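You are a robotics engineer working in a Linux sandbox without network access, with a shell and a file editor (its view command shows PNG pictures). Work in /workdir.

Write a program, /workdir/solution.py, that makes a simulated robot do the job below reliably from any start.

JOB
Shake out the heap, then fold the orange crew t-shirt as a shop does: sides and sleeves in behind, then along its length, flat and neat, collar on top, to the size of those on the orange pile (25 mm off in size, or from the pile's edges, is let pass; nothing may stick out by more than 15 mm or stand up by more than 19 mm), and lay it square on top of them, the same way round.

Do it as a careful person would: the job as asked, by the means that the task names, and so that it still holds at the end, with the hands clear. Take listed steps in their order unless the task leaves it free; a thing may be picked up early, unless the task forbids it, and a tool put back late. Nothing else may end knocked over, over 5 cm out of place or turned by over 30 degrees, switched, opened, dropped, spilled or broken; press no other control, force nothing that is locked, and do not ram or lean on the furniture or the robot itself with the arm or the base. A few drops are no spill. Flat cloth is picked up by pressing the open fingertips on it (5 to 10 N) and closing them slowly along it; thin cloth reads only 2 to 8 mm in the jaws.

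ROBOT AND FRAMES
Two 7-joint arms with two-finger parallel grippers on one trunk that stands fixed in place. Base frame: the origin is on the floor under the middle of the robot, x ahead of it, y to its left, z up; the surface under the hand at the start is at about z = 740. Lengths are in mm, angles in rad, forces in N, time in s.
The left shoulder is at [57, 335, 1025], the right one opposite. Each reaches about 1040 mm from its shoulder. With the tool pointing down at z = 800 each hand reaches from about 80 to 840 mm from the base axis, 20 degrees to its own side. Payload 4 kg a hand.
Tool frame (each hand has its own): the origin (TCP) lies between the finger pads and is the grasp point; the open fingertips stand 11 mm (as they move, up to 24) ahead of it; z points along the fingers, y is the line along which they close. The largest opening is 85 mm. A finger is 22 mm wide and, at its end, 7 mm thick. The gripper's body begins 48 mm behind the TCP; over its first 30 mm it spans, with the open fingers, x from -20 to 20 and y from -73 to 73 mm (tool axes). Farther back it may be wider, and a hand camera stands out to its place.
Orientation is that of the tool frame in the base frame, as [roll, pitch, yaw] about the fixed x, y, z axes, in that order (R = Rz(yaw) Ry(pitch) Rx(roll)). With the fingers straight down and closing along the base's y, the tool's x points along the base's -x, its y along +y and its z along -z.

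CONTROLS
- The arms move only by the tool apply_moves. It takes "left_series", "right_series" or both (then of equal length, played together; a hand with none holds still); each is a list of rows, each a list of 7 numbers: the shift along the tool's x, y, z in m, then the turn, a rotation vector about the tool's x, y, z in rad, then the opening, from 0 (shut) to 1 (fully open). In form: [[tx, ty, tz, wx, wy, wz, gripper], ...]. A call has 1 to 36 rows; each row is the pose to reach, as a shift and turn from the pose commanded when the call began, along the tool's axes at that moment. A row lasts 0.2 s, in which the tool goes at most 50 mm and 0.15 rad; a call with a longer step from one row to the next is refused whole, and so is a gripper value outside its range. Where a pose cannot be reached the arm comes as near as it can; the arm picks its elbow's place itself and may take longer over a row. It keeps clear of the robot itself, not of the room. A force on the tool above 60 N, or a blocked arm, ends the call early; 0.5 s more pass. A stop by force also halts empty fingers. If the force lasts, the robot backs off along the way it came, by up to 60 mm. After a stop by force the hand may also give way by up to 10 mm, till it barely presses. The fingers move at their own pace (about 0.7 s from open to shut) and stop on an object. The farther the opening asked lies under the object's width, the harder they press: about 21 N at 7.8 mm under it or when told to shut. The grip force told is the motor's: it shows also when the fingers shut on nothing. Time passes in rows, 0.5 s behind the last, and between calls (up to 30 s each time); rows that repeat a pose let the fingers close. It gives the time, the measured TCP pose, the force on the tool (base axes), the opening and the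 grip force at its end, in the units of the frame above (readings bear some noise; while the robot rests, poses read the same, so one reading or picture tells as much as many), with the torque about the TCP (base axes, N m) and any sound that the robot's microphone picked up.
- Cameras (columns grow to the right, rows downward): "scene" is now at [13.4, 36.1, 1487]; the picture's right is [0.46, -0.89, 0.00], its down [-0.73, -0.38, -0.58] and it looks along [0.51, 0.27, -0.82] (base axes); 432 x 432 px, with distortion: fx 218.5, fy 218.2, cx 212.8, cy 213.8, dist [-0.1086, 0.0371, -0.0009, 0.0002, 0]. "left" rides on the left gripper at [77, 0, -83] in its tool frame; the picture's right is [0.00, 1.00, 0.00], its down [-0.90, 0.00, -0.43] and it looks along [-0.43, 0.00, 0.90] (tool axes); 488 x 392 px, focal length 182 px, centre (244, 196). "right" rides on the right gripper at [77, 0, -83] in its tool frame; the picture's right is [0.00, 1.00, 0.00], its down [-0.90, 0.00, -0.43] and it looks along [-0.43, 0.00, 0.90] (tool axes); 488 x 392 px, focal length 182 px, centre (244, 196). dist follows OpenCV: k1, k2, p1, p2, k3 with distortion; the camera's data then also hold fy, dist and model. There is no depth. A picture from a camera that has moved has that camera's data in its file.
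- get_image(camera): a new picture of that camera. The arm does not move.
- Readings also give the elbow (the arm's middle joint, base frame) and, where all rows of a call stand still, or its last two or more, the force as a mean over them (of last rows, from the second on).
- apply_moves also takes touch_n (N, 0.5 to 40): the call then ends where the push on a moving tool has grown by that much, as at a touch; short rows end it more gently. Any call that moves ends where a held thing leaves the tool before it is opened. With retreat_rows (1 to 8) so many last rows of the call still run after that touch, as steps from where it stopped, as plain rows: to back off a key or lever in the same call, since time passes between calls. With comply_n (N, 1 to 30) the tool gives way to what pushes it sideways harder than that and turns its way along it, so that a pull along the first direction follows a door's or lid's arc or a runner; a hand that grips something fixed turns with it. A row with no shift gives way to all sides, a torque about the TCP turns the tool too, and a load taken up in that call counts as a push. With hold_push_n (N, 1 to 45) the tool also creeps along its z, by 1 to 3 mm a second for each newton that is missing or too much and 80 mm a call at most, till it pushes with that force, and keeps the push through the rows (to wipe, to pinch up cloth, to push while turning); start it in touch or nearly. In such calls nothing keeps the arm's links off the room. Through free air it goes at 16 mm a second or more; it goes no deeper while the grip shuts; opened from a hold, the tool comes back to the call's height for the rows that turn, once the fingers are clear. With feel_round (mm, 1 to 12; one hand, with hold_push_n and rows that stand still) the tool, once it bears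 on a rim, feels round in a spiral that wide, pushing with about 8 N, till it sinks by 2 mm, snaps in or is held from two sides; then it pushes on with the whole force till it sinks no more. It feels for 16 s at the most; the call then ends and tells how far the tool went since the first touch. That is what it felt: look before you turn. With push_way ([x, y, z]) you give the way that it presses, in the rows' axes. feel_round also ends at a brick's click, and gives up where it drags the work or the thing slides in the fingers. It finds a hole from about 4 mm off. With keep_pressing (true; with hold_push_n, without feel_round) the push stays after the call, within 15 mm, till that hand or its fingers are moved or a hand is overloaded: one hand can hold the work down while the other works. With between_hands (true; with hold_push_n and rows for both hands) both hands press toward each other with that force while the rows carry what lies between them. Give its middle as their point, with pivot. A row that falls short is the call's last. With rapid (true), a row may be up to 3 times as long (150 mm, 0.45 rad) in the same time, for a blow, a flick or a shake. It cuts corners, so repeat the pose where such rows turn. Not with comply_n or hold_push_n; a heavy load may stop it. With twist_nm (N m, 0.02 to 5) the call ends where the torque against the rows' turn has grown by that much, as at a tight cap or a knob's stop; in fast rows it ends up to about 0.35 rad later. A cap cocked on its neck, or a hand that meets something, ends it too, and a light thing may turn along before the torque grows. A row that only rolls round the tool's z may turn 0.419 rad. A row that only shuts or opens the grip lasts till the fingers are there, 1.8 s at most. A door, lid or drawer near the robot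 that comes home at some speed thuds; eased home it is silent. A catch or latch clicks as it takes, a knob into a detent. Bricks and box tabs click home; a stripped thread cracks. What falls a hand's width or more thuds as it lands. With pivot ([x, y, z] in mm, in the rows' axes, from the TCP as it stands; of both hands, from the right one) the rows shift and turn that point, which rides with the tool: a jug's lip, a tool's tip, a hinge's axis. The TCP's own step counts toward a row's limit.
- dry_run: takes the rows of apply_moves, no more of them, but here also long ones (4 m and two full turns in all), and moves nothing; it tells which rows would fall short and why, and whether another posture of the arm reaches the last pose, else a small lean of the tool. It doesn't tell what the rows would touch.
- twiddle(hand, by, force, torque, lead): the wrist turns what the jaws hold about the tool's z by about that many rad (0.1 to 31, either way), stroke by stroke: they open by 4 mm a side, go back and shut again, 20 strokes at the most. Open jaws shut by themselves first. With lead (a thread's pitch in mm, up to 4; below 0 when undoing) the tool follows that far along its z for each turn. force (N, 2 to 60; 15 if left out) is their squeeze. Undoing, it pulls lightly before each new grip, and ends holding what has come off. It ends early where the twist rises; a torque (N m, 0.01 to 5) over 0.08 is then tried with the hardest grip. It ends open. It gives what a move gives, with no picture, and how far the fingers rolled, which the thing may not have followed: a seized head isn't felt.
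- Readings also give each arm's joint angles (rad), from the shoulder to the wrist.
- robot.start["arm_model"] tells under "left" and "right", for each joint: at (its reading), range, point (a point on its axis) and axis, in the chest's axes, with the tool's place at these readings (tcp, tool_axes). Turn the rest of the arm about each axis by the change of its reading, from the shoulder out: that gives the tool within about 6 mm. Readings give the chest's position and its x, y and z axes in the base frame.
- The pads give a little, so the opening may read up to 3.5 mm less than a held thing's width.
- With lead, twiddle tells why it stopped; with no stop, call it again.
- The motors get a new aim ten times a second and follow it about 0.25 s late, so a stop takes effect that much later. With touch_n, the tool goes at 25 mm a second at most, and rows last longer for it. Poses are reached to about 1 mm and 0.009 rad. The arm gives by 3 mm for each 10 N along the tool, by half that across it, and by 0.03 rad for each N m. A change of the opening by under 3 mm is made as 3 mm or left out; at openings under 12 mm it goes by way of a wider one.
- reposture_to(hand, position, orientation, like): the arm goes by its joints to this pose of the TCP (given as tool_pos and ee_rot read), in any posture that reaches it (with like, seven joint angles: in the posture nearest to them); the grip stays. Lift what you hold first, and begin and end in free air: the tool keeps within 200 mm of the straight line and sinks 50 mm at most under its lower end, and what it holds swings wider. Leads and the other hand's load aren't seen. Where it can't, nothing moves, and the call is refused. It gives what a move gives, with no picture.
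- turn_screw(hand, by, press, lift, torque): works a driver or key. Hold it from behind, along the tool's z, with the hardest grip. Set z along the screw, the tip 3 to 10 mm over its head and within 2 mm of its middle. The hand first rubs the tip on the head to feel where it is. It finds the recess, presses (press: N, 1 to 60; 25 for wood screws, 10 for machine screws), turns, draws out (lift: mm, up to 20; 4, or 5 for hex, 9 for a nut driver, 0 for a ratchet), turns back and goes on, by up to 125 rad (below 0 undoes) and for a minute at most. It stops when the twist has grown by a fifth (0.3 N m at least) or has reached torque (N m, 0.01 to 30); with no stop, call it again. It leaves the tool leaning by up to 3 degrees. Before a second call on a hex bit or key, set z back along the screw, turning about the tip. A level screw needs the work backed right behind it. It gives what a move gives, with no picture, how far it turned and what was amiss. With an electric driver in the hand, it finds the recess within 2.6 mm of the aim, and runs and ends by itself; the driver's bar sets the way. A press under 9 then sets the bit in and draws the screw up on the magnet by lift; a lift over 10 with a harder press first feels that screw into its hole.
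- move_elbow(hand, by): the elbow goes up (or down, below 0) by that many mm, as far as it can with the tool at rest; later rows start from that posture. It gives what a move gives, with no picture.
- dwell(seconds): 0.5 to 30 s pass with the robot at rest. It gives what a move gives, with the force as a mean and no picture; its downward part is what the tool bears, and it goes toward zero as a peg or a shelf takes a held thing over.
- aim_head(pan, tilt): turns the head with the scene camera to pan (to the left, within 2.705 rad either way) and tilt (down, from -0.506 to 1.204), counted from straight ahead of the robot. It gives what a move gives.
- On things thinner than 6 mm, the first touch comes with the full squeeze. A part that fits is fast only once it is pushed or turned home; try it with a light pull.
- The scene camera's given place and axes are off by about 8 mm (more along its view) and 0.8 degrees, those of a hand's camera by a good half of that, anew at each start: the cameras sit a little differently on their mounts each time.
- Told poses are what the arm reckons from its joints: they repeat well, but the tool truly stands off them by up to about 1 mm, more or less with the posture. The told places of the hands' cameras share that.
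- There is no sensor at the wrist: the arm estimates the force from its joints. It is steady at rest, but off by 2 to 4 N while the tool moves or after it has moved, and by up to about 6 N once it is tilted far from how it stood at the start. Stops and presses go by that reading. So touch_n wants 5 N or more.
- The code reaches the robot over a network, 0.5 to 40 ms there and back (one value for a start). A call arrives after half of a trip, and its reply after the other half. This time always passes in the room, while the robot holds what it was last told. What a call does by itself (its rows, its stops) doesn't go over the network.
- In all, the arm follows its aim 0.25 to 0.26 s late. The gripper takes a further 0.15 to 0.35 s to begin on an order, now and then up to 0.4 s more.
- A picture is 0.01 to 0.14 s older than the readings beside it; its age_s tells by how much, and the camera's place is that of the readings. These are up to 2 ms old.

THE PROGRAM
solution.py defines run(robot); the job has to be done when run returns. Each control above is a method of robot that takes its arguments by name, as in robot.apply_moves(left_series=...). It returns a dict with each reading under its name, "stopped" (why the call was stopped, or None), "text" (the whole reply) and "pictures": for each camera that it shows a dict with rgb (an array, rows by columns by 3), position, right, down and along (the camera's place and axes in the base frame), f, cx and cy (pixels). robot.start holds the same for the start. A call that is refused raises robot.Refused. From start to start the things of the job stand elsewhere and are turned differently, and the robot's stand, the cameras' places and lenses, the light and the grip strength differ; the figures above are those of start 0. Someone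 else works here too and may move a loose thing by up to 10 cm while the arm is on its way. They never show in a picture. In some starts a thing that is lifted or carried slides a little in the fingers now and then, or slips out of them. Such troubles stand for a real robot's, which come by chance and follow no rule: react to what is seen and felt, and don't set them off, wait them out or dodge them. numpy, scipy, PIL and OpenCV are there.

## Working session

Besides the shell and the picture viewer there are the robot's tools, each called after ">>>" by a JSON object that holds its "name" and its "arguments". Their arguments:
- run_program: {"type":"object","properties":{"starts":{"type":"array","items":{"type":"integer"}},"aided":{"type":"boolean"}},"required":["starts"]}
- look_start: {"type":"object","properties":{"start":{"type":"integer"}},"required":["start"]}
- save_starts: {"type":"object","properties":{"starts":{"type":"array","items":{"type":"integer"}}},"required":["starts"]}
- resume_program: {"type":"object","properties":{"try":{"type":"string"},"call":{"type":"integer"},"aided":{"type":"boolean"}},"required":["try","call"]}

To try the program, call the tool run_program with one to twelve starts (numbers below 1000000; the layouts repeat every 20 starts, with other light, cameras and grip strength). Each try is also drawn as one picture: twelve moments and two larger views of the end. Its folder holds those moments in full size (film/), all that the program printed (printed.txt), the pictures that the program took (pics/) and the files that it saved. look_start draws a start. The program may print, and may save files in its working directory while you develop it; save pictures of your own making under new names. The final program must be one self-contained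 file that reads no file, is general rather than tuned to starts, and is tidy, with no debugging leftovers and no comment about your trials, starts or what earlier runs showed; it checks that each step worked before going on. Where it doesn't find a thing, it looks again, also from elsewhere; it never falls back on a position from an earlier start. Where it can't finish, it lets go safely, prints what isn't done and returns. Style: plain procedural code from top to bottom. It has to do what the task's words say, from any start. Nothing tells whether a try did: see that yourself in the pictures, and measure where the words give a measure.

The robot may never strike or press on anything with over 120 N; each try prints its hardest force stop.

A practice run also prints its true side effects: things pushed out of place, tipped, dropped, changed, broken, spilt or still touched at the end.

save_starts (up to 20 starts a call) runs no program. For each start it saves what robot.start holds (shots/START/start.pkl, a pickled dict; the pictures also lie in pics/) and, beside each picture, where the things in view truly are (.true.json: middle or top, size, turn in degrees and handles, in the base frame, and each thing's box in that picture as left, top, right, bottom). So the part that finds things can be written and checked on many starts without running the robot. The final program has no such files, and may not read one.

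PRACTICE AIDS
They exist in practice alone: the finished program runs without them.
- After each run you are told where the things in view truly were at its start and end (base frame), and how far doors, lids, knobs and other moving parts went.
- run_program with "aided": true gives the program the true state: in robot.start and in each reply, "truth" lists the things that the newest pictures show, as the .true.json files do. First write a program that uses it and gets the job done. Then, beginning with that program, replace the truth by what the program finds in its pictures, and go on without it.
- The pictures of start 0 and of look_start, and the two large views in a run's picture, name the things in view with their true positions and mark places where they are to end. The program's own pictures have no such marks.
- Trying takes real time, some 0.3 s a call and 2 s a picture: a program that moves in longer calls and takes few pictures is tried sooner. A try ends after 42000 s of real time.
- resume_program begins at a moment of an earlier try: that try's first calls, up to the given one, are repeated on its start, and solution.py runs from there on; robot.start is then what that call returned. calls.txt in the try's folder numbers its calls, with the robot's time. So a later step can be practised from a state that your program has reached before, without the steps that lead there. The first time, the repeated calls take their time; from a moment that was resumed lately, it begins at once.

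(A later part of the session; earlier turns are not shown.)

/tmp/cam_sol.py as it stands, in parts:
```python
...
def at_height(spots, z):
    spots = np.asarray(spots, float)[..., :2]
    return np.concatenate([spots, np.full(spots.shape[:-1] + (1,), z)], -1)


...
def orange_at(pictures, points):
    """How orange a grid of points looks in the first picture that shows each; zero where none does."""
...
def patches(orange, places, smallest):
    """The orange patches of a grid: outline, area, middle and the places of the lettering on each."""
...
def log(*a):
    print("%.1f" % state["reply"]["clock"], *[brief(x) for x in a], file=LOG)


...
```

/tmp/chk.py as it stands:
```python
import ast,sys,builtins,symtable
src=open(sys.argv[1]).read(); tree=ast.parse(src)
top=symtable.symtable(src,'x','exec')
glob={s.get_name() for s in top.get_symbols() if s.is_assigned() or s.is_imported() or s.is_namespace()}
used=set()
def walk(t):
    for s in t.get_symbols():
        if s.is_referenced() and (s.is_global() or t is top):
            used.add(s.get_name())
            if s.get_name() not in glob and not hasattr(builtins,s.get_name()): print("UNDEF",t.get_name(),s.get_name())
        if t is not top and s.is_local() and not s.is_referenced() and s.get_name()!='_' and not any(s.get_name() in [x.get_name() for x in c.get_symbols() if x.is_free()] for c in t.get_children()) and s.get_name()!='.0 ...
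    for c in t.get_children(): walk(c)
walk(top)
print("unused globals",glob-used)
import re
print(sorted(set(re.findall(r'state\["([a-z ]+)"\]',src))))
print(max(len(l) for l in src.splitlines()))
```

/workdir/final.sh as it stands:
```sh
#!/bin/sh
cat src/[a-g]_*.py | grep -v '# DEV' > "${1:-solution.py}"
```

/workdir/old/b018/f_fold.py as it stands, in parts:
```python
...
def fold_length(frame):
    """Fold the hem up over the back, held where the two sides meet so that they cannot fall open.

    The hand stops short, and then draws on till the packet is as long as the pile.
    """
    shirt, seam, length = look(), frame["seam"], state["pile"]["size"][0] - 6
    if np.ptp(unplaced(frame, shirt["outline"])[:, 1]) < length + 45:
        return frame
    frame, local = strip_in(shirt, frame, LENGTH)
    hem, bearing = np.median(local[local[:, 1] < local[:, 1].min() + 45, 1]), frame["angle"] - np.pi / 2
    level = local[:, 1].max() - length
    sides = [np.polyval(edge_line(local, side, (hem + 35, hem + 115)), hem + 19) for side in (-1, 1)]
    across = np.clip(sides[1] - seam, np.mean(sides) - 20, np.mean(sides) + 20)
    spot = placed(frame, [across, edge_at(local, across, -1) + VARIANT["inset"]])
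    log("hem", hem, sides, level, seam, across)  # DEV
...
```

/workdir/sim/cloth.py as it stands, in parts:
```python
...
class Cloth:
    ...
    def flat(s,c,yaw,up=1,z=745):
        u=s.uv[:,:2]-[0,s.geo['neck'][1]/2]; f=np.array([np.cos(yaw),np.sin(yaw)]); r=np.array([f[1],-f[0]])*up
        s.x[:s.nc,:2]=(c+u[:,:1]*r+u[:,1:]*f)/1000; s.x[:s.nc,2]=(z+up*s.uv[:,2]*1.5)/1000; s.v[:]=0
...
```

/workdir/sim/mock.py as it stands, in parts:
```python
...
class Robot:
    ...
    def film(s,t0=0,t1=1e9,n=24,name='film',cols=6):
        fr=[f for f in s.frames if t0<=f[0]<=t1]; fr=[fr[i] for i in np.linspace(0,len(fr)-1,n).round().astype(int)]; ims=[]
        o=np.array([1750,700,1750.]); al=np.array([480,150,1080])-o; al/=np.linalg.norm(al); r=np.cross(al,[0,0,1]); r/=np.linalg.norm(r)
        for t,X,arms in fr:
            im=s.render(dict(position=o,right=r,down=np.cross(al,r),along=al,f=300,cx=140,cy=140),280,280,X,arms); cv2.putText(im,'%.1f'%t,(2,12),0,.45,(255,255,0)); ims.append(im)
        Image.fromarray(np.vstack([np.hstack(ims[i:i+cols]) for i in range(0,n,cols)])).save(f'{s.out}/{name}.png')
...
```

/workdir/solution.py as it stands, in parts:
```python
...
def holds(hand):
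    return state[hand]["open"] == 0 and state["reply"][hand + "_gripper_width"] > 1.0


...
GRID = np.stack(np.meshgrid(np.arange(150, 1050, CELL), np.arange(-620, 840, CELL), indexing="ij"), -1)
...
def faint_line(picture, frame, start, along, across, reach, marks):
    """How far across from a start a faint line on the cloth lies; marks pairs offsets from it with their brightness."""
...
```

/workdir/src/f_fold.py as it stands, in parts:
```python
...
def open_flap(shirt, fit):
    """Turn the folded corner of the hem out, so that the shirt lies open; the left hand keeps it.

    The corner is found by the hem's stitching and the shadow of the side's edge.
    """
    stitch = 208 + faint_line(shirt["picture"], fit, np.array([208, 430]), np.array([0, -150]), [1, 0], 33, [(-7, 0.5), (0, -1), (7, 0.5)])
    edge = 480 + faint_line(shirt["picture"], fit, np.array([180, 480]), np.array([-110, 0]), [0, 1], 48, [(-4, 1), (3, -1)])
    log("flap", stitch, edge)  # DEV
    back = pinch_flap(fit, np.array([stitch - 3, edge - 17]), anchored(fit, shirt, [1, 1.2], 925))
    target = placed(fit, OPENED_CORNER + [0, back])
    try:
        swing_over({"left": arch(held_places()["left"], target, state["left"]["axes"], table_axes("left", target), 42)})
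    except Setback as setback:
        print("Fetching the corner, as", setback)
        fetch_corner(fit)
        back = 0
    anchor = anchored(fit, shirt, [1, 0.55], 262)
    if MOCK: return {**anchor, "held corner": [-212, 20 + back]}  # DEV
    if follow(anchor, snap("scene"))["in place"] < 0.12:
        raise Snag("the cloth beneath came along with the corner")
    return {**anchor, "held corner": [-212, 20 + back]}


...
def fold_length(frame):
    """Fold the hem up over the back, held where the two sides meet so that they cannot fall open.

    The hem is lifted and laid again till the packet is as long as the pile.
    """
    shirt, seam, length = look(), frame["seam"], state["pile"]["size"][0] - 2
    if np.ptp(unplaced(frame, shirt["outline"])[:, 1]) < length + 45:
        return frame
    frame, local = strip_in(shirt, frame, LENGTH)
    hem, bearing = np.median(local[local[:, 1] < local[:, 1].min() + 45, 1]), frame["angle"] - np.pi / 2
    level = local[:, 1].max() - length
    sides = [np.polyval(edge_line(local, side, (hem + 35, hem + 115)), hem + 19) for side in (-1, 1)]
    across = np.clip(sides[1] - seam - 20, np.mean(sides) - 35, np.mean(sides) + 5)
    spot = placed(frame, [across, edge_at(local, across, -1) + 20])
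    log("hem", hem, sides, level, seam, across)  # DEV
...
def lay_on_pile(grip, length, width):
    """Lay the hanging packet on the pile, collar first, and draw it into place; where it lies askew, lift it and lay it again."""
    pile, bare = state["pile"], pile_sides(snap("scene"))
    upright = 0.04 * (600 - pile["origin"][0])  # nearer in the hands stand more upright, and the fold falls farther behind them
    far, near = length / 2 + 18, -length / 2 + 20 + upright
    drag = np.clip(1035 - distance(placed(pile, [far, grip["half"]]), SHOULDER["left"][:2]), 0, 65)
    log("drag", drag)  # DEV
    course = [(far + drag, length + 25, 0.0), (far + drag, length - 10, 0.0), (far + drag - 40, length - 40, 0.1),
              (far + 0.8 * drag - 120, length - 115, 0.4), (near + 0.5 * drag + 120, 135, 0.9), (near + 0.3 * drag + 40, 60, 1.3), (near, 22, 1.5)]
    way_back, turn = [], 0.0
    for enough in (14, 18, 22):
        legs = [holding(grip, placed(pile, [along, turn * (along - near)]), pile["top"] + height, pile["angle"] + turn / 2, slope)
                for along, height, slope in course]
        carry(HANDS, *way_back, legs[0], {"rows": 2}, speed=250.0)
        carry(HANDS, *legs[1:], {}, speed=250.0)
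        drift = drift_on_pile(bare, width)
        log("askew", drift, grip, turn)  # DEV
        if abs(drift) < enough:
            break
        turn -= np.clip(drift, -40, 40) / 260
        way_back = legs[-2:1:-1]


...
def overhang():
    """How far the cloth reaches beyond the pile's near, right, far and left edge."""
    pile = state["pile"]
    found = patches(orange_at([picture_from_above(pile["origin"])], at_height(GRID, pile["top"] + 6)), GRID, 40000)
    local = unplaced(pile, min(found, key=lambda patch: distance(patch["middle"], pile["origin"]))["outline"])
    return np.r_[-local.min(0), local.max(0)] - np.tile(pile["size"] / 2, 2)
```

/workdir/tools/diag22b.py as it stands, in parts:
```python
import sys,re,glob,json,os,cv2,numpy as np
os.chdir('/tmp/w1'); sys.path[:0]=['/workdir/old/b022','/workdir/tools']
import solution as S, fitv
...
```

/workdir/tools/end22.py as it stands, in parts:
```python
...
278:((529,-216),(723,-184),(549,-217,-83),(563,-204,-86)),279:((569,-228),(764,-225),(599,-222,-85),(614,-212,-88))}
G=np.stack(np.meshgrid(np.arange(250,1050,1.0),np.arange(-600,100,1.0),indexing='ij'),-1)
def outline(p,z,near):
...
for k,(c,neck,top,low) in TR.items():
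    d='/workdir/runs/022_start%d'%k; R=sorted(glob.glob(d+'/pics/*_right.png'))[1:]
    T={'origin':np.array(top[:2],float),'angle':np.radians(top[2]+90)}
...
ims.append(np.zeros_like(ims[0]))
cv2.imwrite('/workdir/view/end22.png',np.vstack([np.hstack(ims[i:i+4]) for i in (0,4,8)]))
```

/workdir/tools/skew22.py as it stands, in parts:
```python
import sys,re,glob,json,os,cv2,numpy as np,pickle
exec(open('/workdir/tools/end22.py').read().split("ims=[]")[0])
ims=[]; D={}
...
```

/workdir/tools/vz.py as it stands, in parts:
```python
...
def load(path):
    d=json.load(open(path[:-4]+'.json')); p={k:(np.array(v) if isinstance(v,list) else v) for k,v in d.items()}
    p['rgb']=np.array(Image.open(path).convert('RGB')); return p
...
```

```bash
cd /workdir; cat > /tmp/mv.py <<'E'
exec(open('/workdir/tools/end22.py').read().split("ims=[]")[0])
for k in (271,279,268):
    d='/workdir/runs/022_start%d'%k
    print(k,end=': ')
    for f in sorted(glob.glob(d+'/pics/*_right.png'))[:12]:
        p=fitv.load(f,'right'); F=S.patches(S.orange_at([p],S.at_height(S.GRID,772)),S.GRID,40000)
        if F: print(f[-13:-10],min(F,key=lambda q:q['middle'][1])['middle'].round(),end=' ')
    print()
E
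python3 /tmp/mv.py; python3 - <<'E'
import glob,re,numpy as np
for d in sorted(glob.glob('runs/01[5-9]*')+glob.glob('runs/02[01]*')):
    try: L=open(d+'/log.txt').read().split('\n')
    except: continue
    last=None
    for l in L:
        m=re.search(r'centre=\[([-\d.]+),([-\d.]+),769\] size=\[286',l) or re.search(r' pile \{origin=\[([-\d.]+),([-\d.]+)\]',l)
        if m:
            p=np.array(m.groups(),float)
            if last is not None and np.linalg.norm(p-last[1])>22: print(d[5:],last[0],'->',l.split()[0],last[1],p)
            last=(l.split()[0],p)
E
grep -n "def shake_out" -A26 src/e_steps.py; grep -n "def lies_on_diagonal" -A10 src/e_steps.py
```

```text
271: 000 [ 513. -328.] 005 [ 612. -309.] 007 [ 613. -310.] 009 [ 612. -309.] 011 [ 614. -311.] 014 [ 606. -317.] 016 [ 613. -310.] 020 [ 662. -287.] 070 [582. 438.] 119 [ 661. -287.] 131 [ 662. -287.] 145 [ 613. -310.] 
279: 005 [ 592. -218.] 007 [ 591. -218.] 009 [ 591. -217.] 011 [ 592. -218.] 014 [ 586. -221.] 016 [ 591. -217.] 019 [ 632. -193.] 069 [ 632. -194.] 082 [ 631. -193.] 094 [ 591. -218.] 097 [ 551. -209.] 
268: 000 [437. 280.] 005 [ 675. -198.] 007 [ 677. -198.] 009 [ 677. -198.] 011 [ 676. -198.] 014 [ 677. -200.] 016 [ 677. -198.] 019 [ 687. -189.] 071 [ 687. -189.] 084 [ 687. -189.] 096 [ 676. -198.] 099 [ 599. -198.] 
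256:def shake_out(snagged):
257-    """Open the shirt out until it lies on its diagonal; gives it and the pattern's place.
258-
259-    Hanging the shirt three times over gives the right hand a new hold, at the end of a sleeve.
260-    """
261-    hangs = 1
262-    while True:
263-        held = [hand for hand in HANDS if holds(hand)]
264-        if snagged and held == ["right"]:
265-            lay_from_same_ends()
266-        elif held:
267-            lay_from_far_ends(held[0], hangs)
268-            hangs = 3 if hangs == 1 else 1
269-        shirt, snagged = look(), False
270-        fit = fit_pattern(shirt)
271-        log_fit(fit, shirt)  # DEV
272-        if MOCK and held: return shirt, fit  # DEV
273-        if lies_on_diagonal(shirt, fit):
274-            return shirt, fit
275-        check_time()
276-        if not holds("right"):
277-            heaped = shirt["area"] < 70000
278-            hangs = 1 if heaped else 3
279-            take_anywhere(shirt, None if heaped else np.pi + 0.9)
245:def lies_on_diagonal(shirt, fit):
246-    """Whether the shirt lies flat and face down, but for one corner of the hem that is folded over its back."""
247-    if fit["score"] < 850 or fit["ink"] > 300 or abs(wrapped(fit["angle"] - np.pi / 2 - 0.08)) > 0.25 or not holds("right"):
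248-        return False
249-    local, levels = unplaced(fit, shirt["outline"]), np.linspace(70, 400, 23)
250-    crease = edge_line(local, -1, (120, 380))
251-    crooked = np.std(edges_across(local, -1, levels) - np.polyval(edge_line(local, -1, (70, 400)), levels))
252-    log("crease", crease, np.polyval(crease, 247), crooked, unplaced(fit, fingertips("right")[:2]))  # DEV
253-    return abs(np.polyval(crease, 247)) < 45 and abs(crease[0] + 1.0) < 0.27 and crooked < 8.5
254-
255-
```

```bash
cd /workdir; cat > /tmp/e4.py <<'E'
def sub(f,a,b):
    s=open('src/'+f).read(); assert s.count(a)==1,(f,a,s.count(a)); open('src/'+f,'w').write(s.replace(a,b))
sub('e_steps.py','return abs(np.polyval(crease, 247)) < 45 and abs(crease[0] + 1.0) < 0.27 and crooked < 8.5','return -45 < np.polyval(crease, 247) < 68 and -1.27 < crease[0] < -0.68 and crooked < 8.5')
sub('e_steps.py','''    Hanging the shirt three times over gives the right hand a new hold, at the end of a sleeve.
    """
    hangs = 1
''','''    Hanging it once keeps the right hand's hold. Where that hold does not spread the shoulders, or fails twice,
    hanging it three times over gives that hand a new one, at the end of a sleeve.
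    """
    hangs, misses = 1, 0
''')
sub('e_steps.py','''            hangs = 3 if hangs == 1 else 1
''','')
sub('e_steps.py','''        if not holds("right"):
            heaped''','''        if holds("right"):
            misses += 1
            hangs = 1 if fit["score"] > 850 and misses % 2 else 3
            print("Shaking the shirt out again, as it does not lie flat.")
        else:
            heaped''')
sub('f_fold.py','edge = 480 + faint_line(shirt["picture"], fit, np.array([180, 480]), np.array([-110, 0]), [0, 1], 48,','edge = 486 + faint_line(shirt["picture"], fit, np.array([180, 486]), np.array([-110, 0]), [0, 1], 54,')
sub('f_fold.py','state["pile"]["size"][0] - 2\n','state["pile"]["size"][0] - 6\n')
sub('f_fold.py','upright = 0.04 * (600','upright = 0.02 * (600')
sub('f_fold.py','-length / 2 + 20 + upright','-length / 2 + 25 + upright')
sub('f_fold.py','for enough in (14, 18, 22):','for enough in (10, 16, 22):')
sub('f_fold.py','at_height(GRID, pile["top"] + 6)), GRID, 40000)','at_height(GRID, pile["top"] + 10)), GRID, 40000)')
E
python3 /tmp/e4.py; ./final.sh; diff old/b022/solution.py solution.py; python3 /tmp/chk.py solution.py | grep -v "unused local"; sed -e "s#/workdir/old/b022#/workdir#" -e 's/edge = 480 + \(.*\)\[180, 480\]\(.*\), 48,/edge = 486 + \1[180, 486]\2, 54,/' tools/diag22b.py > /tmp/d2.py; python3 /tmp/d2.py
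```

```text
852c852
<     return abs(np.polyval(crease, 247)) < 45 and abs(crease[0] + 1.0) < 0.27 and crooked < 8.5
---
>     return -45 < np.polyval(crease, 247) < 68 and -1.27 < crease[0] < -0.68 and crooked < 8.5
858c858,859
<     Hanging the shirt three times over gives the right hand a new hold, at the end of a sleeve.
---
>     Hanging it once keeps the right hand's hold. Where that hold does not spread the shoulders, or fails twice,
>     hanging it three times over gives that hand a new one, at the end of a sleeve.
860c861
<     hangs = 1
---
>     hangs, misses = 1, 0
867d867
<             hangs = 3 if hangs == 1 else 1
873c873,877
<         if not holds("right"):
---
>         if holds("right"):
>             misses += 1
>             hangs = 1 if fit["score"] > 850 and misses % 2 else 3
>             print("Shaking the shirt out again, as it does not lie flat.")
>         else:
982c986
<     edge = 480 + faint_line(shirt["picture"], fit, np.array([180, 480]), np.array([-110, 0]), [0, 1], 48, [(-4, 1), (3, -1)])
---
>     edge = 486 + faint_line(shirt["picture"], fit, np.array([180, 486]), np.array([-110, 0]), [0, 1], 54, [(-4, 1), (3, -1)])
1051c1055
<     shirt, seam, length = look(), frame["seam"], state["pile"]["size"][0] - 2
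---
>     shirt, seam, length = look(), frame["seam"], state["pile"]["size"][0] - 6
1129,1130c1133,1134
<     upright = 0.04 * (600 - pile["origin"][0])  # nearer in the hands stand more upright, and the fold falls farther behind them
<     far, near = length / 2 + 18, -length / 2 + 20 + upright
---
>     upright = 0.02 * (600 - pile["origin"][0])  # nearer in the hands stand more upright, and the fold falls farther behind them
>     far, near = length / 2 + 18, -length / 2 + 25 + upright
1135c1139
<     for enough in (14, 18, 22):
---
>     for enough in (10, 16, 22):
1214c1218
<     found = patches(orange_at([picture_from_above(pile["origin"])], at_height(GRID, pile["top"] + 6)), GRID, 40000)
---
>     found = patches(orange_at([picture_from_above(pile["origin"])], at_height(GRID, pile["top"] + 10)), GRID, 40000)
unused globals {'run'}
['correction', 'head', 'left', 'pile', 'reply', 'robot', 'yaws']
147
268 at247 4 slope -0.85 stitch 204 edge 470 mirror [289. 450.]
269 at247 22 slope -1.15 stitch 216 edge 486 mirror [230. 544.]
270 at247 59 slope -0.75 stitch 241 edge 491 mirror [381. 469.]
271 at247 55 slope -1.22 stitch 230 edge 528 mirror [240. 588.]
272 at247 38 slope -0.94 stitch 232 edge 496 mirror [301. 512.]
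273 at247 12 slope -0.95 stitch 221 edge 476 mirror [271. 488.]
274 at247 3 slope -0.85 stitch 228 edge 452 mirror [287. 449.]
275 at247 13 slope -1.00 stitch 206 edge 484 mirror [260. 503.]
276 at247 27 slope -0.96 stitch 216 edge 491 mirror [285. 506.]
277 at247 31 slope -1.16 stitch 208 edge 509 mirror [234. 555.]
278 at247 29 slope -0.98 stitch 218 edge 498 mirror [281. 513.]
279 at247 8 slope -0.96 stitch 204 edge 464 mirror [265. 488.]
```

```bash
cd /workdir; mkdir -p old/b023; cp src/*.py solution.py old/b023/; python3 -c "import solution" && sed -n 855,884p solution.py; rm -rf __pycache__
```

```text
def shake_out(snagged):
    """Open the shirt out until it lies on its diagonal; gives it and the pattern's place.

    Hanging it once keeps the right hand's hold. Where that hold does not spread the shoulders, or fails twice,
    hanging it three times over gives that hand a new one, at the end of a sleeve.
    """
    hangs, misses = 1, 0
    while True:
        held = [hand for hand in HANDS if holds(hand)]
        if snagged and held == ["right"]:
            lay_from_same_ends()
        elif held:
            lay_from_far_ends(held[0], hangs)
        shirt, snagged = look(), False
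        fit = fit_pattern(shirt)
        if lies_on_diagonal(shirt, fit):
            return shirt, fit
        check_time()
        if holds("right"):
            misses += 1
            hangs = 1 if fit["score"] > 850 and misses % 2 else 3
            print("Shaking the shirt out again, as it does not lie flat.")
        else:
            heaped = shirt["area"] < 70000
            hangs = 1 if heaped else 3
            take_anywhere(shirt, None if heaped else np.pi + 0.9)


# ---------------------------------------------------------------- folding
```

>>> {"name": "run_program", "arguments": {"starts": [280,281,282,283,284,285,286,287,288,289,290,291], "aided": false}}

```text
start 280: the program ran to its end; ended at 197 s after 127 calls; force stops 0; side effects: none; picture: runs/023_start280/film.png
truly, at the start (base frame, mm): orange crew t-shirt middle [447.0, 253.0, 784.0], its own corners (two of the hem, then the upper outer ends) [[353.0, 245.0, 743.0], [457.0, 271.0, 742.0], [366.0, 128.0, 752.0], [378.0, 312.0, 741.0]], the middle of its top edge [556.0, 221.0, 744.0], 12% lying open; folded crew t-shirt middle [588.0, -189.0, 769.0], turned -91.0 degrees; folded crew t-shirt middle [605.0, -187.0, 749.0], turned -94.0 degrees
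truly, at the end (base frame, mm): orange crew t-shirt middle [574.0, -189.0, 791.0], its own corners (two of the hem, then the upper outer ends) [[707.0, -85.0, 782.0], [690.0, -267.0, 792.0], [661.0, -186.0, 794.0], [615.0, -227.0, 784.0]], the middle of its top edge [764.0, -197.0, 781.0], 30% lying open; folded crew t-shirt middle [588.0, -189.0, 769.0], turned -91.0 degrees; folded crew t-shirt middle [605.0, -187.0, 749.0], turned -94.0 degrees
The shirt is folded to 348 by 282 mm; the pile measures 352 by 274 mm.
The shirt lies folded on the pile, at most 18 mm beyond its edges and 10 mm uneven.

start 281: the program ran to its end; ended at 206 s after 123 calls; force stops 0; side effects: none; picture: runs/023_start281/film.png
truly, at the start (base frame, mm): orange crew t-shirt middle [447.0, 253.0, 784.0], its own corners (two of the hem, then the upper outer ends) [[353.0, 245.0, 743.0], [457.0, 271.0, 742.0], [366.0, 128.0, 752.0], [378.0, 312.0, 741.0]], the middle of its top edge [556.0, 221.0, 744.0], 12% lying open
truly, at the end (base frame, mm): orange crew t-shirt middle [655.0, -250.0, 792.0], its own corners (two of the hem, then the upper outer ends) [[764.0, -124.0, 783.0], [804.0, -286.0, 782.0], [764.0, -283.0, 797.0], [708.0, -264.0, 784.0]], the middle of its top edge [834.0, -212.0, 781.0], 29% lying open; folded crew t-shirt middle [668.0, -250.0, 769.0], turned -77.0 degrees; folded crew t-shirt middle [681.0, -238.0, 749.0], turned -80.0 degrees
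The shirt is folded to 343 by 267 mm; the pile measures 354 by 275 mm.
The shirt lies folded on the pile, at most 11 mm beyond its edges and 11 mm uneven.

start 282: the program ran to its end; ended at 201 s after 119 calls; force stops 0; side effects: none; picture: runs/023_start282/film.png
truly, at the start (base frame, mm): orange crew t-shirt middle [446.0, 253.0, 784.0], its own corners (two of the hem, then the upper outer ends) [[353.0, 245.0, 743.0], [457.0, 271.0, 742.0], [366.0, 128.0, 752.0], [378.0, 312.0, 741.0]], the middle of its top edge [556.0, 221.0, 744.0], 12% lying open
truly, at the end (base frame, mm): orange crew t-shirt middle [640.0, -308.0, 793.0], its own corners (two of the hem, then the upper outer ends) [[733.0, -288.0, 792.0], [771.0, -365.0, 784.0], [743.0, -353.0, 794.0], [709.0, -315.0, 784.0]], the middle of its top edge [826.0, -255.0, 781.0], 30% lying open; folded crew t-shirt middle [656.0, -302.0, 769.0], turned -74.0 degrees; folded crew t-shirt middle [667.0, -292.0, 749.0], turned -77.0 degrees; downspout adapter middle [540.0, -535.0, 761.0], turned -90.0 degrees; fine screen middle [665.0, -558.0, 784.0], turned -90.0 degrees
The shirt is folded to 341 by 279 mm; the pile measures 354 by 274 mm.
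The shirt lies folded on the pile, at most 19 mm beyond its edges and 9 mm uneven.

start 283: the program ran to its end; ended at 279 s after 166 calls; force stops 0; side effects: none; picture: runs/023_start283/film.png
truly, at the start (base frame, mm): orange crew t-shirt middle [447.0, 253.0, 784.0], its own corners (two of the hem, then the upper outer ends) [[353.0, 245.0, 743.0], [457.0, 271.0, 742.0], [366.0, 128.0, 752.0], [378.0, 312.0, 741.0]], the middle of its top edge [556.0, 221.0, 744.0], 12% lying open
truly, at the end (base frame, mm): orange crew t-shirt middle [524.0, 314.0, 746.0], its own corners (two of the hem, then the upper outer ends) [[859.0, 513.0, 742.0], [469.0, 451.0, 746.0], [385.0, -71.0, 753.0], [435.0, 628.0, 741.0]], the middle of its top edge [276.0, 281.0, 742.0], 63% lying open
Once more, as only a part of the hem came along
Beginning anew, as only a part of the hem came along
Beginning anew, as the folded corner could not be pinched alone
Not done: the shirt is not folded and laid on the pile, as the shirt would not lie flat in the time.

start 284: the program ran to its end; ended at 181 s after 115 calls; force stops 0; side effects: none; picture: runs/023_start284/film.png
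truly, at the start (base frame, mm): orange crew t-shirt middle [446.0, 253.0, 784.0], its own corners (two of the hem, then the upper outer ends) [[353.0, 245.0, 743.0], [457.0, 271.0, 742.0], [366.0, 128.0, 752.0], [378.0, 312.0, 741.0]], the middle of its top edge [556.0, 221.0, 744.0], 12% lying open; folded crew t-shirt middle [578.0, -207.0, 769.0], turned -86.0 degrees; folded crew t-shirt middle [594.0, -198.0, 749.0], turned -89.0 degrees
truly, at the end (base frame, mm): orange crew t-shirt middle [556.0, -207.0, 792.0], its own corners (two of the hem, then the upper outer ends) [[674.0, -114.0, 782.0], [692.0, -273.0, 781.0], [662.0, -232.0, 785.0], [619.0, -205.0, 784.0]], the middle of its top edge [747.0, -186.0, 781.0], 29% lying open; folded crew t-shirt middle [578.0, -207.0, 769.0], turned -86.0 degrees; folded crew t-shirt middle [594.0, -198.0, 749.0], turned -89.0 degrees
The shirt is folded to 350 by 275 mm; the pile measures 355 by 275 mm.
The shirt lies folded on the pile, at most 16 mm beyond its edges and 9 mm uneven.

start 285: the program ran to its end; ended at 185 s after 121 calls; force stops 0; side effects: none; picture: runs/023_start285/film.png
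truly, at the start (base frame, mm): orange crew t-shirt middle [463.0, 207.0, 784.0], its own corners (two of the hem, then the upper outer ends) [[557.0, 215.0, 743.0], [453.0, 189.0, 742.0], [544.0, 333.0, 752.0], [532.0, 148.0, 741.0]], the middle of its top edge [354.0, 239.0, 744.0], 12% lying open
truly, at the end (base frame, mm): orange crew t-shirt middle [593.0, -201.0, 792.0], its own corners (two of the hem, then the upper outer ends) [[721.0, -114.0, 783.0], [703.0, -305.0, 785.0], [681.0, -187.0, 798.0], [656.0, -236.0, 789.0]], the middle of its top edge [784.0, -212.0, 781.0], 30% lying open; folded crew t-shirt middle [616.0, -204.0, 769.0], turned -94.0 degrees; folded crew t-shirt middle [633.0, -205.0, 749.0], turned -96.0 degrees
The shirt is folded to 342 by 273 mm; the pile measures 354 by 274 mm.
The shirt lies folded on the pile, at most 15 mm beyond its edges and 8 mm uneven.

start 286: the program ran to its end; ended at 174 s after 115 calls; force stops 0; side effects: none; picture: runs/023_start286/film.png
truly, at the start (base frame, mm): orange crew t-shirt middle [463.0, 207.0, 784.0], its own corners (two of the hem, then the upper outer ends) [[557.0, 215.0, 743.0], [453.0, 189.0, 742.0], [544.0, 333.0, 752.0], [532.0, 148.0, 741.0]], the middle of its top edge [354.0, 239.0, 744.0], 12% lying open; folded crew t-shirt middle [514.0, -189.0, 769.0], turned -105.0 degrees; folded crew t-shirt middle [529.0, -183.0, 749.0], turned -107.0 degrees
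truly, at the end (base frame, mm): orange crew t-shirt middle [483.0, -179.0, 792.0], its own corners (two of the hem, then the upper outer ends) [[633.0, -181.0, 784.0], [608.0, -290.0, 783.0], [540.0, -245.0, 784.0], [573.0, -201.0, 784.0]], the middle of its top edge [662.0, -226.0, 781.0], 28% lying open; folded crew t-shirt middle [514.0, -189.0, 769.0], turned -105.0 degrees; folded crew t-shirt middle [529.0, -183.0, 749.0], turned -107.0 degrees
The shirt is folded to 344 by 278 mm; the pile measures 354 by 273 mm.
The shirt lies folded on the pile, at most 23 mm beyond its edges and 8 mm uneven.

start 287: the program ran to its end; ended at 188 s after 120 calls; force stops 0; side effects: none; picture: runs/023_start287/film.png
truly, at the start (base frame, mm): orange crew t-shirt middle [463.0, 207.0, 784.0], its own corners (two of the hem, then the upper outer ends) [[557.0, 215.0, 743.0], [453.0, 189.0, 742.0], [544.0, 333.0, 752.0], [532.0, 148.0, 741.0]], the middle of its top edge [354.0, 239.0, 744.0], 12% lying open; folded crew t-shirt middle [574.0, -299.0, 769.0], turned -86.0 degrees; folded crew t-shirt middle [589.0, -291.0, 749.0], turned -89.0 degrees
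truly, at the end (base frame, mm): orange crew t-shirt middle [559.0, -298.0, 792.0], its own corners (two of the hem, then the upper outer ends) [[690.0, -215.0, 783.0], [688.0, -356.0, 781.0], [653.0, -379.0, 792.0], [628.0, -311.0, 784.0]], the middle of its top edge [755.0, -286.0, 781.0], 30% lying open; folded crew t-shirt middle [574.0, -299.0, 769.0], turned -86.0 degrees; folded crew t-shirt middle [589.0, -291.0, 749.0], turned -89.0 degrees; downspout adapter middle [540.0, -535.0, 761.0], turned -90.0 degrees
The shirt is folded to 350 by 284 mm; the pile measures 355 by 274 mm.
The shirt lies folded on the pile, at most 18 mm beyond its edges and 8 mm uneven.

start 288: the program ran to its end; ended at 189 s after 117 calls; force stops 0; side effects: none; picture: runs/023_start288/film.png
truly, at the start (base frame, mm): orange crew t-shirt middle [447.0, 253.0, 784.0], its own corners (two of the hem, then the upper outer ends) [[353.0, 245.0, 743.0], [457.0, 271.0, 742.0], [366.0, 128.0, 752.0], [378.0, 312.0, 741.0]], the middle of its top edge [556.0, 221.0, 744.0], 12% lying open
truly, at the end (base frame, mm): orange crew t-shirt middle [670.0, -197.0, 792.0], its own corners (two of the hem, then the upper outer ends) [[801.0, -121.0, 781.0], [844.0, -243.0, 781.0], [747.0, -175.0, 797.0], [702.0, -198.0, 784.0]], the middle of its top edge [842.0, -158.0, 781.0], 28% lying open; folded crew t-shirt middle [684.0, -198.0, 769.0], turned -80.0 degrees; folded crew t-shirt middle [697.0, -184.0, 749.0], turned -82.0 degrees
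The shirt is folded to 334 by 253 mm; the pile measures 351 by 272 mm.
The shirt lies folded on the pile, at most 14 mm beyond its edges and 10 mm uneven.

start 289: the program ran to its end; ended at 191 s after 123 calls; force stops 0; side effects: none; picture: runs/023_start289/film.png
truly, at the start (base frame, mm): orange crew t-shirt middle [463.0, 207.0, 784.0], its own corners (two of the hem, then the upper outer ends) [[557.0, 215.0, 743.0], [453.0, 189.0, 742.0], [544.0, 333.0, 752.0], [532.0, 148.0, 741.0]], the middle of its top edge [354.0, 239.0, 744.0], 12% lying open
truly, at the end (base frame, mm): orange crew t-shirt middle [605.0, -316.0, 791.0], its own corners (two of the hem, then the upper outer ends) [[721.0, -206.0, 786.0], [761.0, -407.0, 783.0], [685.0, -281.0, 792.0], [664.0, -304.0, 786.0]], the middle of its top edge [792.0, -312.0, 781.0], 29% lying open; folded crew t-shirt middle [619.0, -314.0, 769.0], turned -88.0 degrees; folded crew t-shirt middle [635.0, -308.0, 749.0], turned -90.0 degrees; downspout adapter middle [540.0, -535.0, 761.0], turned -90.0 degrees
The shirt is folded to 337 by 254 mm; the pile measures 350 by 272 mm.
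The shirt lies folded on the pile, at most 22 mm beyond its edges and 7 mm uneven.

start 290: the program ran to its end; ended at 193 s after 125 calls; force stops 0; side effects: none; picture: runs/023_start290/film.png
truly, at the start (base frame, mm): orange crew t-shirt middle [463.0, 208.0, 784.0], its own corners (two of the hem, then the upper outer ends) [[557.0, 215.0, 743.0], [453.0, 189.0, 742.0], [544.0, 333.0, 752.0], [532.0, 148.0, 741.0]], the middle of its top edge [354.0, 239.0, 744.0], 12% lying open; folded crew t-shirt middle [545.0, -185.0, 769.0], turned -103.0 degrees; folded crew t-shirt middle [560.0, -180.0, 749.0], turned -106.0 degrees
truly, at the end (base frame, mm): orange crew t-shirt middle [522.0, -169.0, 792.0], its own corners (two of the hem, then the upper outer ends) [[662.0, -148.0, 784.0], [647.0, -279.0, 781.0], [561.0, -246.0, 788.0], [611.0, -198.0, 784.0]], the middle of its top edge [705.0, -198.0, 781.0], 28% lying open; folded crew t-shirt middle [545.0, -185.0, 769.0], turned -103.0 degrees; folded crew t-shirt middle [560.0, -180.0, 749.0], turned -106.0 degrees
The shirt is folded to 353 by 282 mm; the pile measures 355 by 275 mm.
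The shirt lies folded on the pile, at most 19 mm beyond its edges and 11 mm uneven.

start 291: the program ran to its end; ended at 194 s after 123 calls; force stops 0; side effects: none; picture: runs/023_start291/film.png
truly, at the start (base frame, mm): orange crew t-shirt middle [463.0, 207.0, 784.0], its own corners (two of the hem, then the upper outer ends) [[557.0, 215.0, 743.0], [453.0, 189.0, 742.0], [544.0, 333.0, 752.0], [532.0, 148.0, 741.0]], the middle of its top edge [354.0, 239.0, 744.0], 12% lying open
truly, at the end (base frame, mm): orange crew t-shirt middle [616.0, -313.0, 791.0], its own corners (two of the hem, then the upper outer ends) [[763.0, -220.0, 784.0], [760.0, -405.0, 784.0], [716.0, -316.0, 792.0], [688.0, -320.0, 784.0]], the middle of its top edge [799.0, -323.0, 781.0], 30% lying open; folded crew t-shirt middle [624.0, -319.0, 769.0], turned -92.0 degrees; folded crew t-shirt middle [641.0, -317.0, 749.0], turned -94.0 degrees; downspout adapter middle [540.0, -535.0, 761.0], turned -90.0 degrees; fine screen middle [665.0, -558.0, 784.0], turned -90.0 degrees
The shirt is folded to 347 by 290 mm; the pile measures 353 by 274 mm.
The shirt lies folded on the pile, at most 31 mm beyond its edges and 9 mm uneven.
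Not done: it does not lie as square and flat as asked.
```

```bash
cd /workdir; python3 - <<'E'
s=open('tools/end22.py').read()
a=s.index('TR={'); b=s.index('G=np.stack')
s=s[:a]+'''TR={280:((574,-189),(764,-197),(588,-189,-91),0),281:((655,-250),(834,-212),(668,-250,-77),0),282:((640,-308),(826,-255),(656,-302,-74),0),
284:((556,-207),(747,-186),(578,-207,-86),0),285:((593,-201),(784,-212),(616,-204,-94),0),286:((483,-179),(662,-226),(514,-189,-105),0),
287:((559,-298),(755,-286),(574,-299,-86),0),288:((670,-197),(842,-158),(684,-198,-80),0),289:((605,-316),(792,-312),(619,-314,-88),0),
290:((522,-169),(705,-198),(545,-185,-103),0),291:((616,-313),(799,-323),(624,-319,-92),0)}
'''+s[b:]
s=s.replace('022_start','023_start').replace('old/b022','old/b023').replace('end22.png','end23.png').replace('786','789')
open('tools/end23.py','w').write(s)
E
python3 tools/end23.py; for k in $(seq 280 291); do echo $k $(ls runs/023_start$k/pics/*.png | xargs -n1 basename | sed 's/.png//' | awk -F_ '$1>80' | tr '\n' ' '); done
```

```text
280 cor [5.2 4.4 8. ] pile seen [-2.  2.] -0.008 bare x -180 175 y -139 145 | c [-14.  -0.] neck [176.  -5.] | near -186 min -187 far 192 | left 142 143 max 152 right -143 -148 min -150
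281 cor [ 2.6 -0.3  8.3] pile seen [-3.  1.] -0.014 bare x -181 175 y -141 143 | c [-13.   3.] neck [170.  -0.] | near -180 min -184 far 187 | left 143 144 max 145 right -137 -142 min -143
282 cor [ 3.3 -0.6  9.1] pile seen [-3.  2.] -0.017 bare x -181 174 y -140 145 | c [-17.  -1.] neck [176.  -2.] | near -187 min -189 far 194 | left 143 144 max 145 right -135 -142 min -145
284 cor [-4.1  2.2  3.5] pile seen [-4.  0.] 0.007 bare x -181 175 y -140 143 | c [-22.   2.] neck [170.   9.] | near -193 min -198 far 189 | left 136 145 max 147 right -139 -133 min -140
285 cor [-6.6 -1.  -2.6] pile seen [-4.  0.] -0.002 bare x -181 173 y -141 141 | c [-23.   1.] neck [168.   4.] | near -192 min -197 far 187 | left 141 150 max 152 right -142 -149 min -150
286 cor [-0.5  1.5 -1.8] pile seen [-4.  1.] 0.008 bare x -182 174 y -139 142 | c [-33.   2.] neck [153.   3.] | near -200 min -206 far 166 | left 133 140 max 141 right -137 -136 min -139
287 cor [-3.9  5.7  6.8] pile seen [-4. -0.] -0.022 bare x -182 173 y -143 143 | c [-15.   2.] neck [181.   0.] | near -184 min -187 far 192 | left 146 139 max 151 right -136 -144 min -147
288 cor [-4.5 -4.8  3.3] pile seen [-0.  0.] 0.010 bare x -177 177 y -138 142 | c [-14.   3.] neck [163.  12.] | near -176 min -182 far 184 | left 131 151 max 152 right -136 -137 min -139
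289 cor [ 0.3 -3.1  0.1] pile seen [-4.  1.] 0.006 bare x -181 173 y -139 142 | c [-14.  -2.] neck [173.  -4.] | near -181 min -193 far 189 | left 133 151 max 159 right -140 -142 min -144
290 cor [ 4.3 -1.9 11. ] pile seen [-3.  0.] -0.011 bare x -182 175 y -142 143 | c [-26.  10.] neck [159.  23.] | near -194 min -200 far 182 | left 139 150 max 155 right -132 -136 min -137
291 cor [-8.6 -0.8 -9.5] pile seen [-2.  1.] 0.001 bare x -180 176 y -139 143 | c [-8.  6.] neck [175.   2.] | near -178 min -180 far 189 | left 138 166 max 171 right -136 -146 min -146
280 082_scene 086_left 087_right 094_scene 096_scene 100_right 103_right 109_scene 113_scene 117_right 120_right 127_right 129_right 136_right 138_right 145_right 147_right 149_right
281 084_left 085_right 091_scene 093_scene 097_right 100_right 106_scene 110_scene 115_right 117_right 124_right 126_right 133_right 136_right 143_right 145_right 147_right
282 081_right 087_scene 091_right 094_right 100_scene 104_scene 109_right 111_right 119_right 121_right 128_right 130_right 138_right 140_right 142_right
283 082_scene 087_left 088_right 094_scene 102_left 103_right 109_scene 117_left 118_right 127_scene 129_left 138_scene 140_right 147_scene 149_left 158_scene 165_left 166_scene 170_scene 174_scene 178_scene 182_scene 186_scene
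284 082_left 083_right 089_scene 091_scene 095_right 098_right 104_scene 108_scene 113_right 115_right 122_right 124_right 131_right 133_right 136_right
285 082_scene 087_left 088_right 094_scene 098_right 101_right 107_scene 112_scene 115_scene 119_right 122_right 129_right 131_right 138_right 140_right 142_right
286 084_left 085_right 091_scene 095_right 098_right 104_scene 108_scene 112_right 115_right 122_right 124_right 131_right 133_right 136_right
287 082_scene 084_scene 089_left 090_right 096_scene 100_right 103_right 109_scene 113_scene 117_right 120_right 128_right 130_right 137_right 140_right 142_right
288 081_left 082_right 088_scene 092_right 095_right 101_scene 105_scene 110_right 112_right 119_right 121_right 127_right 129_right 135_right 137_right 139_right
289 085_left 086_right 098_scene 100_scene 104_right 106_right 113_scene 118_scene 123_right 125_right 132_right 134_right 142_right 144_right 146_right
290 085_left 086_right 092_scene 094_scene 098_right 101_right 107_scene 111_scene 115_right 118_right 125_right 127_right 134_right 137_right 144_right 146_right 148_right
291 081_scene 083_scene 087_left 088_right 095_scene 099_right 102_right 108_scene 114_scene 119_scene 123_right 126_right 133_right 135_right 142_right 144_right 146_right
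```

View /workdir/view/end23.png

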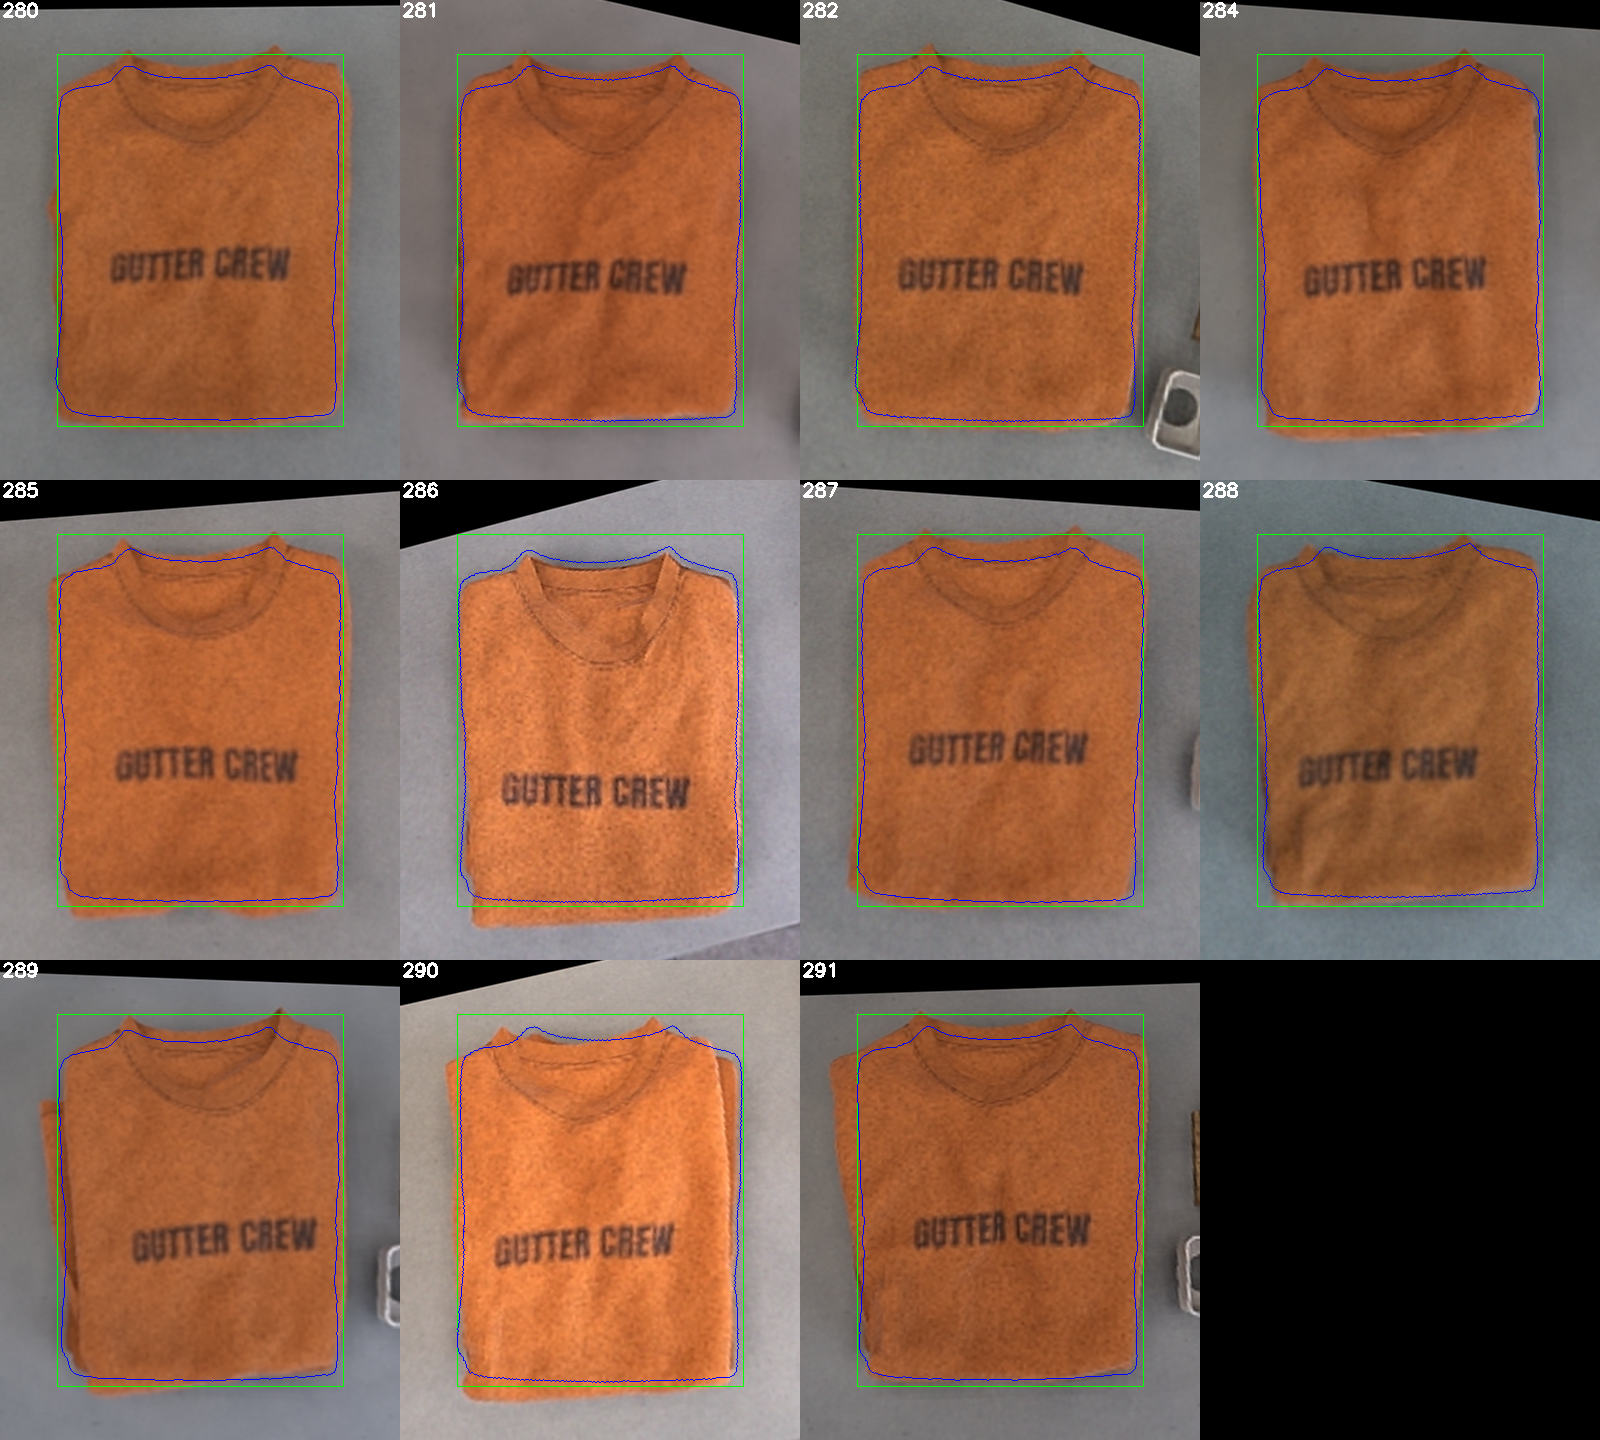

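View /workdir/runs/023_start283/film.png

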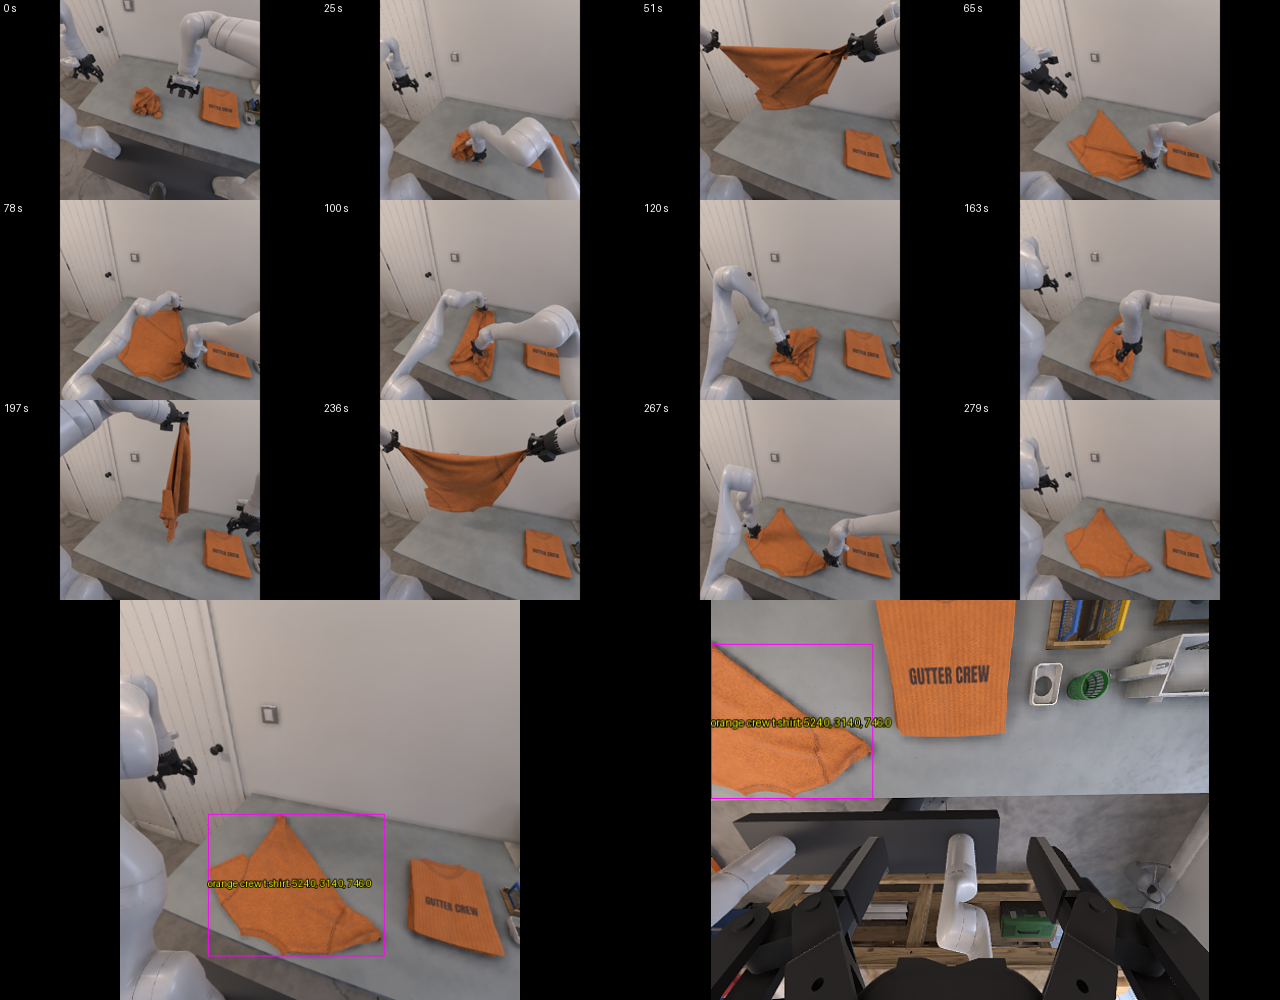

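```bash
cd /workdir; python3 - <<'E'
import cv2,numpy as np,glob
def tile(k,n):
    f=glob.glob('runs/023_start%d/pics/%s.png'%(k,n))[0]; im=cv2.imread(f)
    im=cv2.resize(im[190:370,110:330],(440,360),interpolation=cv2.INTER_CUBIC) if 'scene' in n else cv2.resize(im[20:250,110:390],(440,360),interpolation=cv2.INTER_CUBIC)
    cv2.putText(im,'%d %s'%(k,n),(2,16),0,.6,(255,255,0),2); return im
R=[[(283,'087_left'),(283,'094_scene'),(283,'102_left'),(283,'109_scene')],[(283,'117_left'),(283,'165_left'),(289,'085_left'),(289,'106_right')],[(291,'087_left'),(291,'102_right'),(291,'114_scene'),(291,'119_scene')]]
cv2.imwrite('view/f23.png',np.vstack([np.hstack([tile(*t) for t in r]) for r in R]))
ims=[cv2.resize(cv2.imread('runs/023_start%d/film.png'%k)[600:,:640][120:400,200:520],(400,350)) for k in (280,281,282,284,285,286,287,288,289,290,291)]
ims.append(ims[0]*0); cv2.imwrite('view/g23.png',np.vstack([np.hstack(ims[i:i+4]) for i in (0,4,8)]))
E
```

```text
(no output)
```

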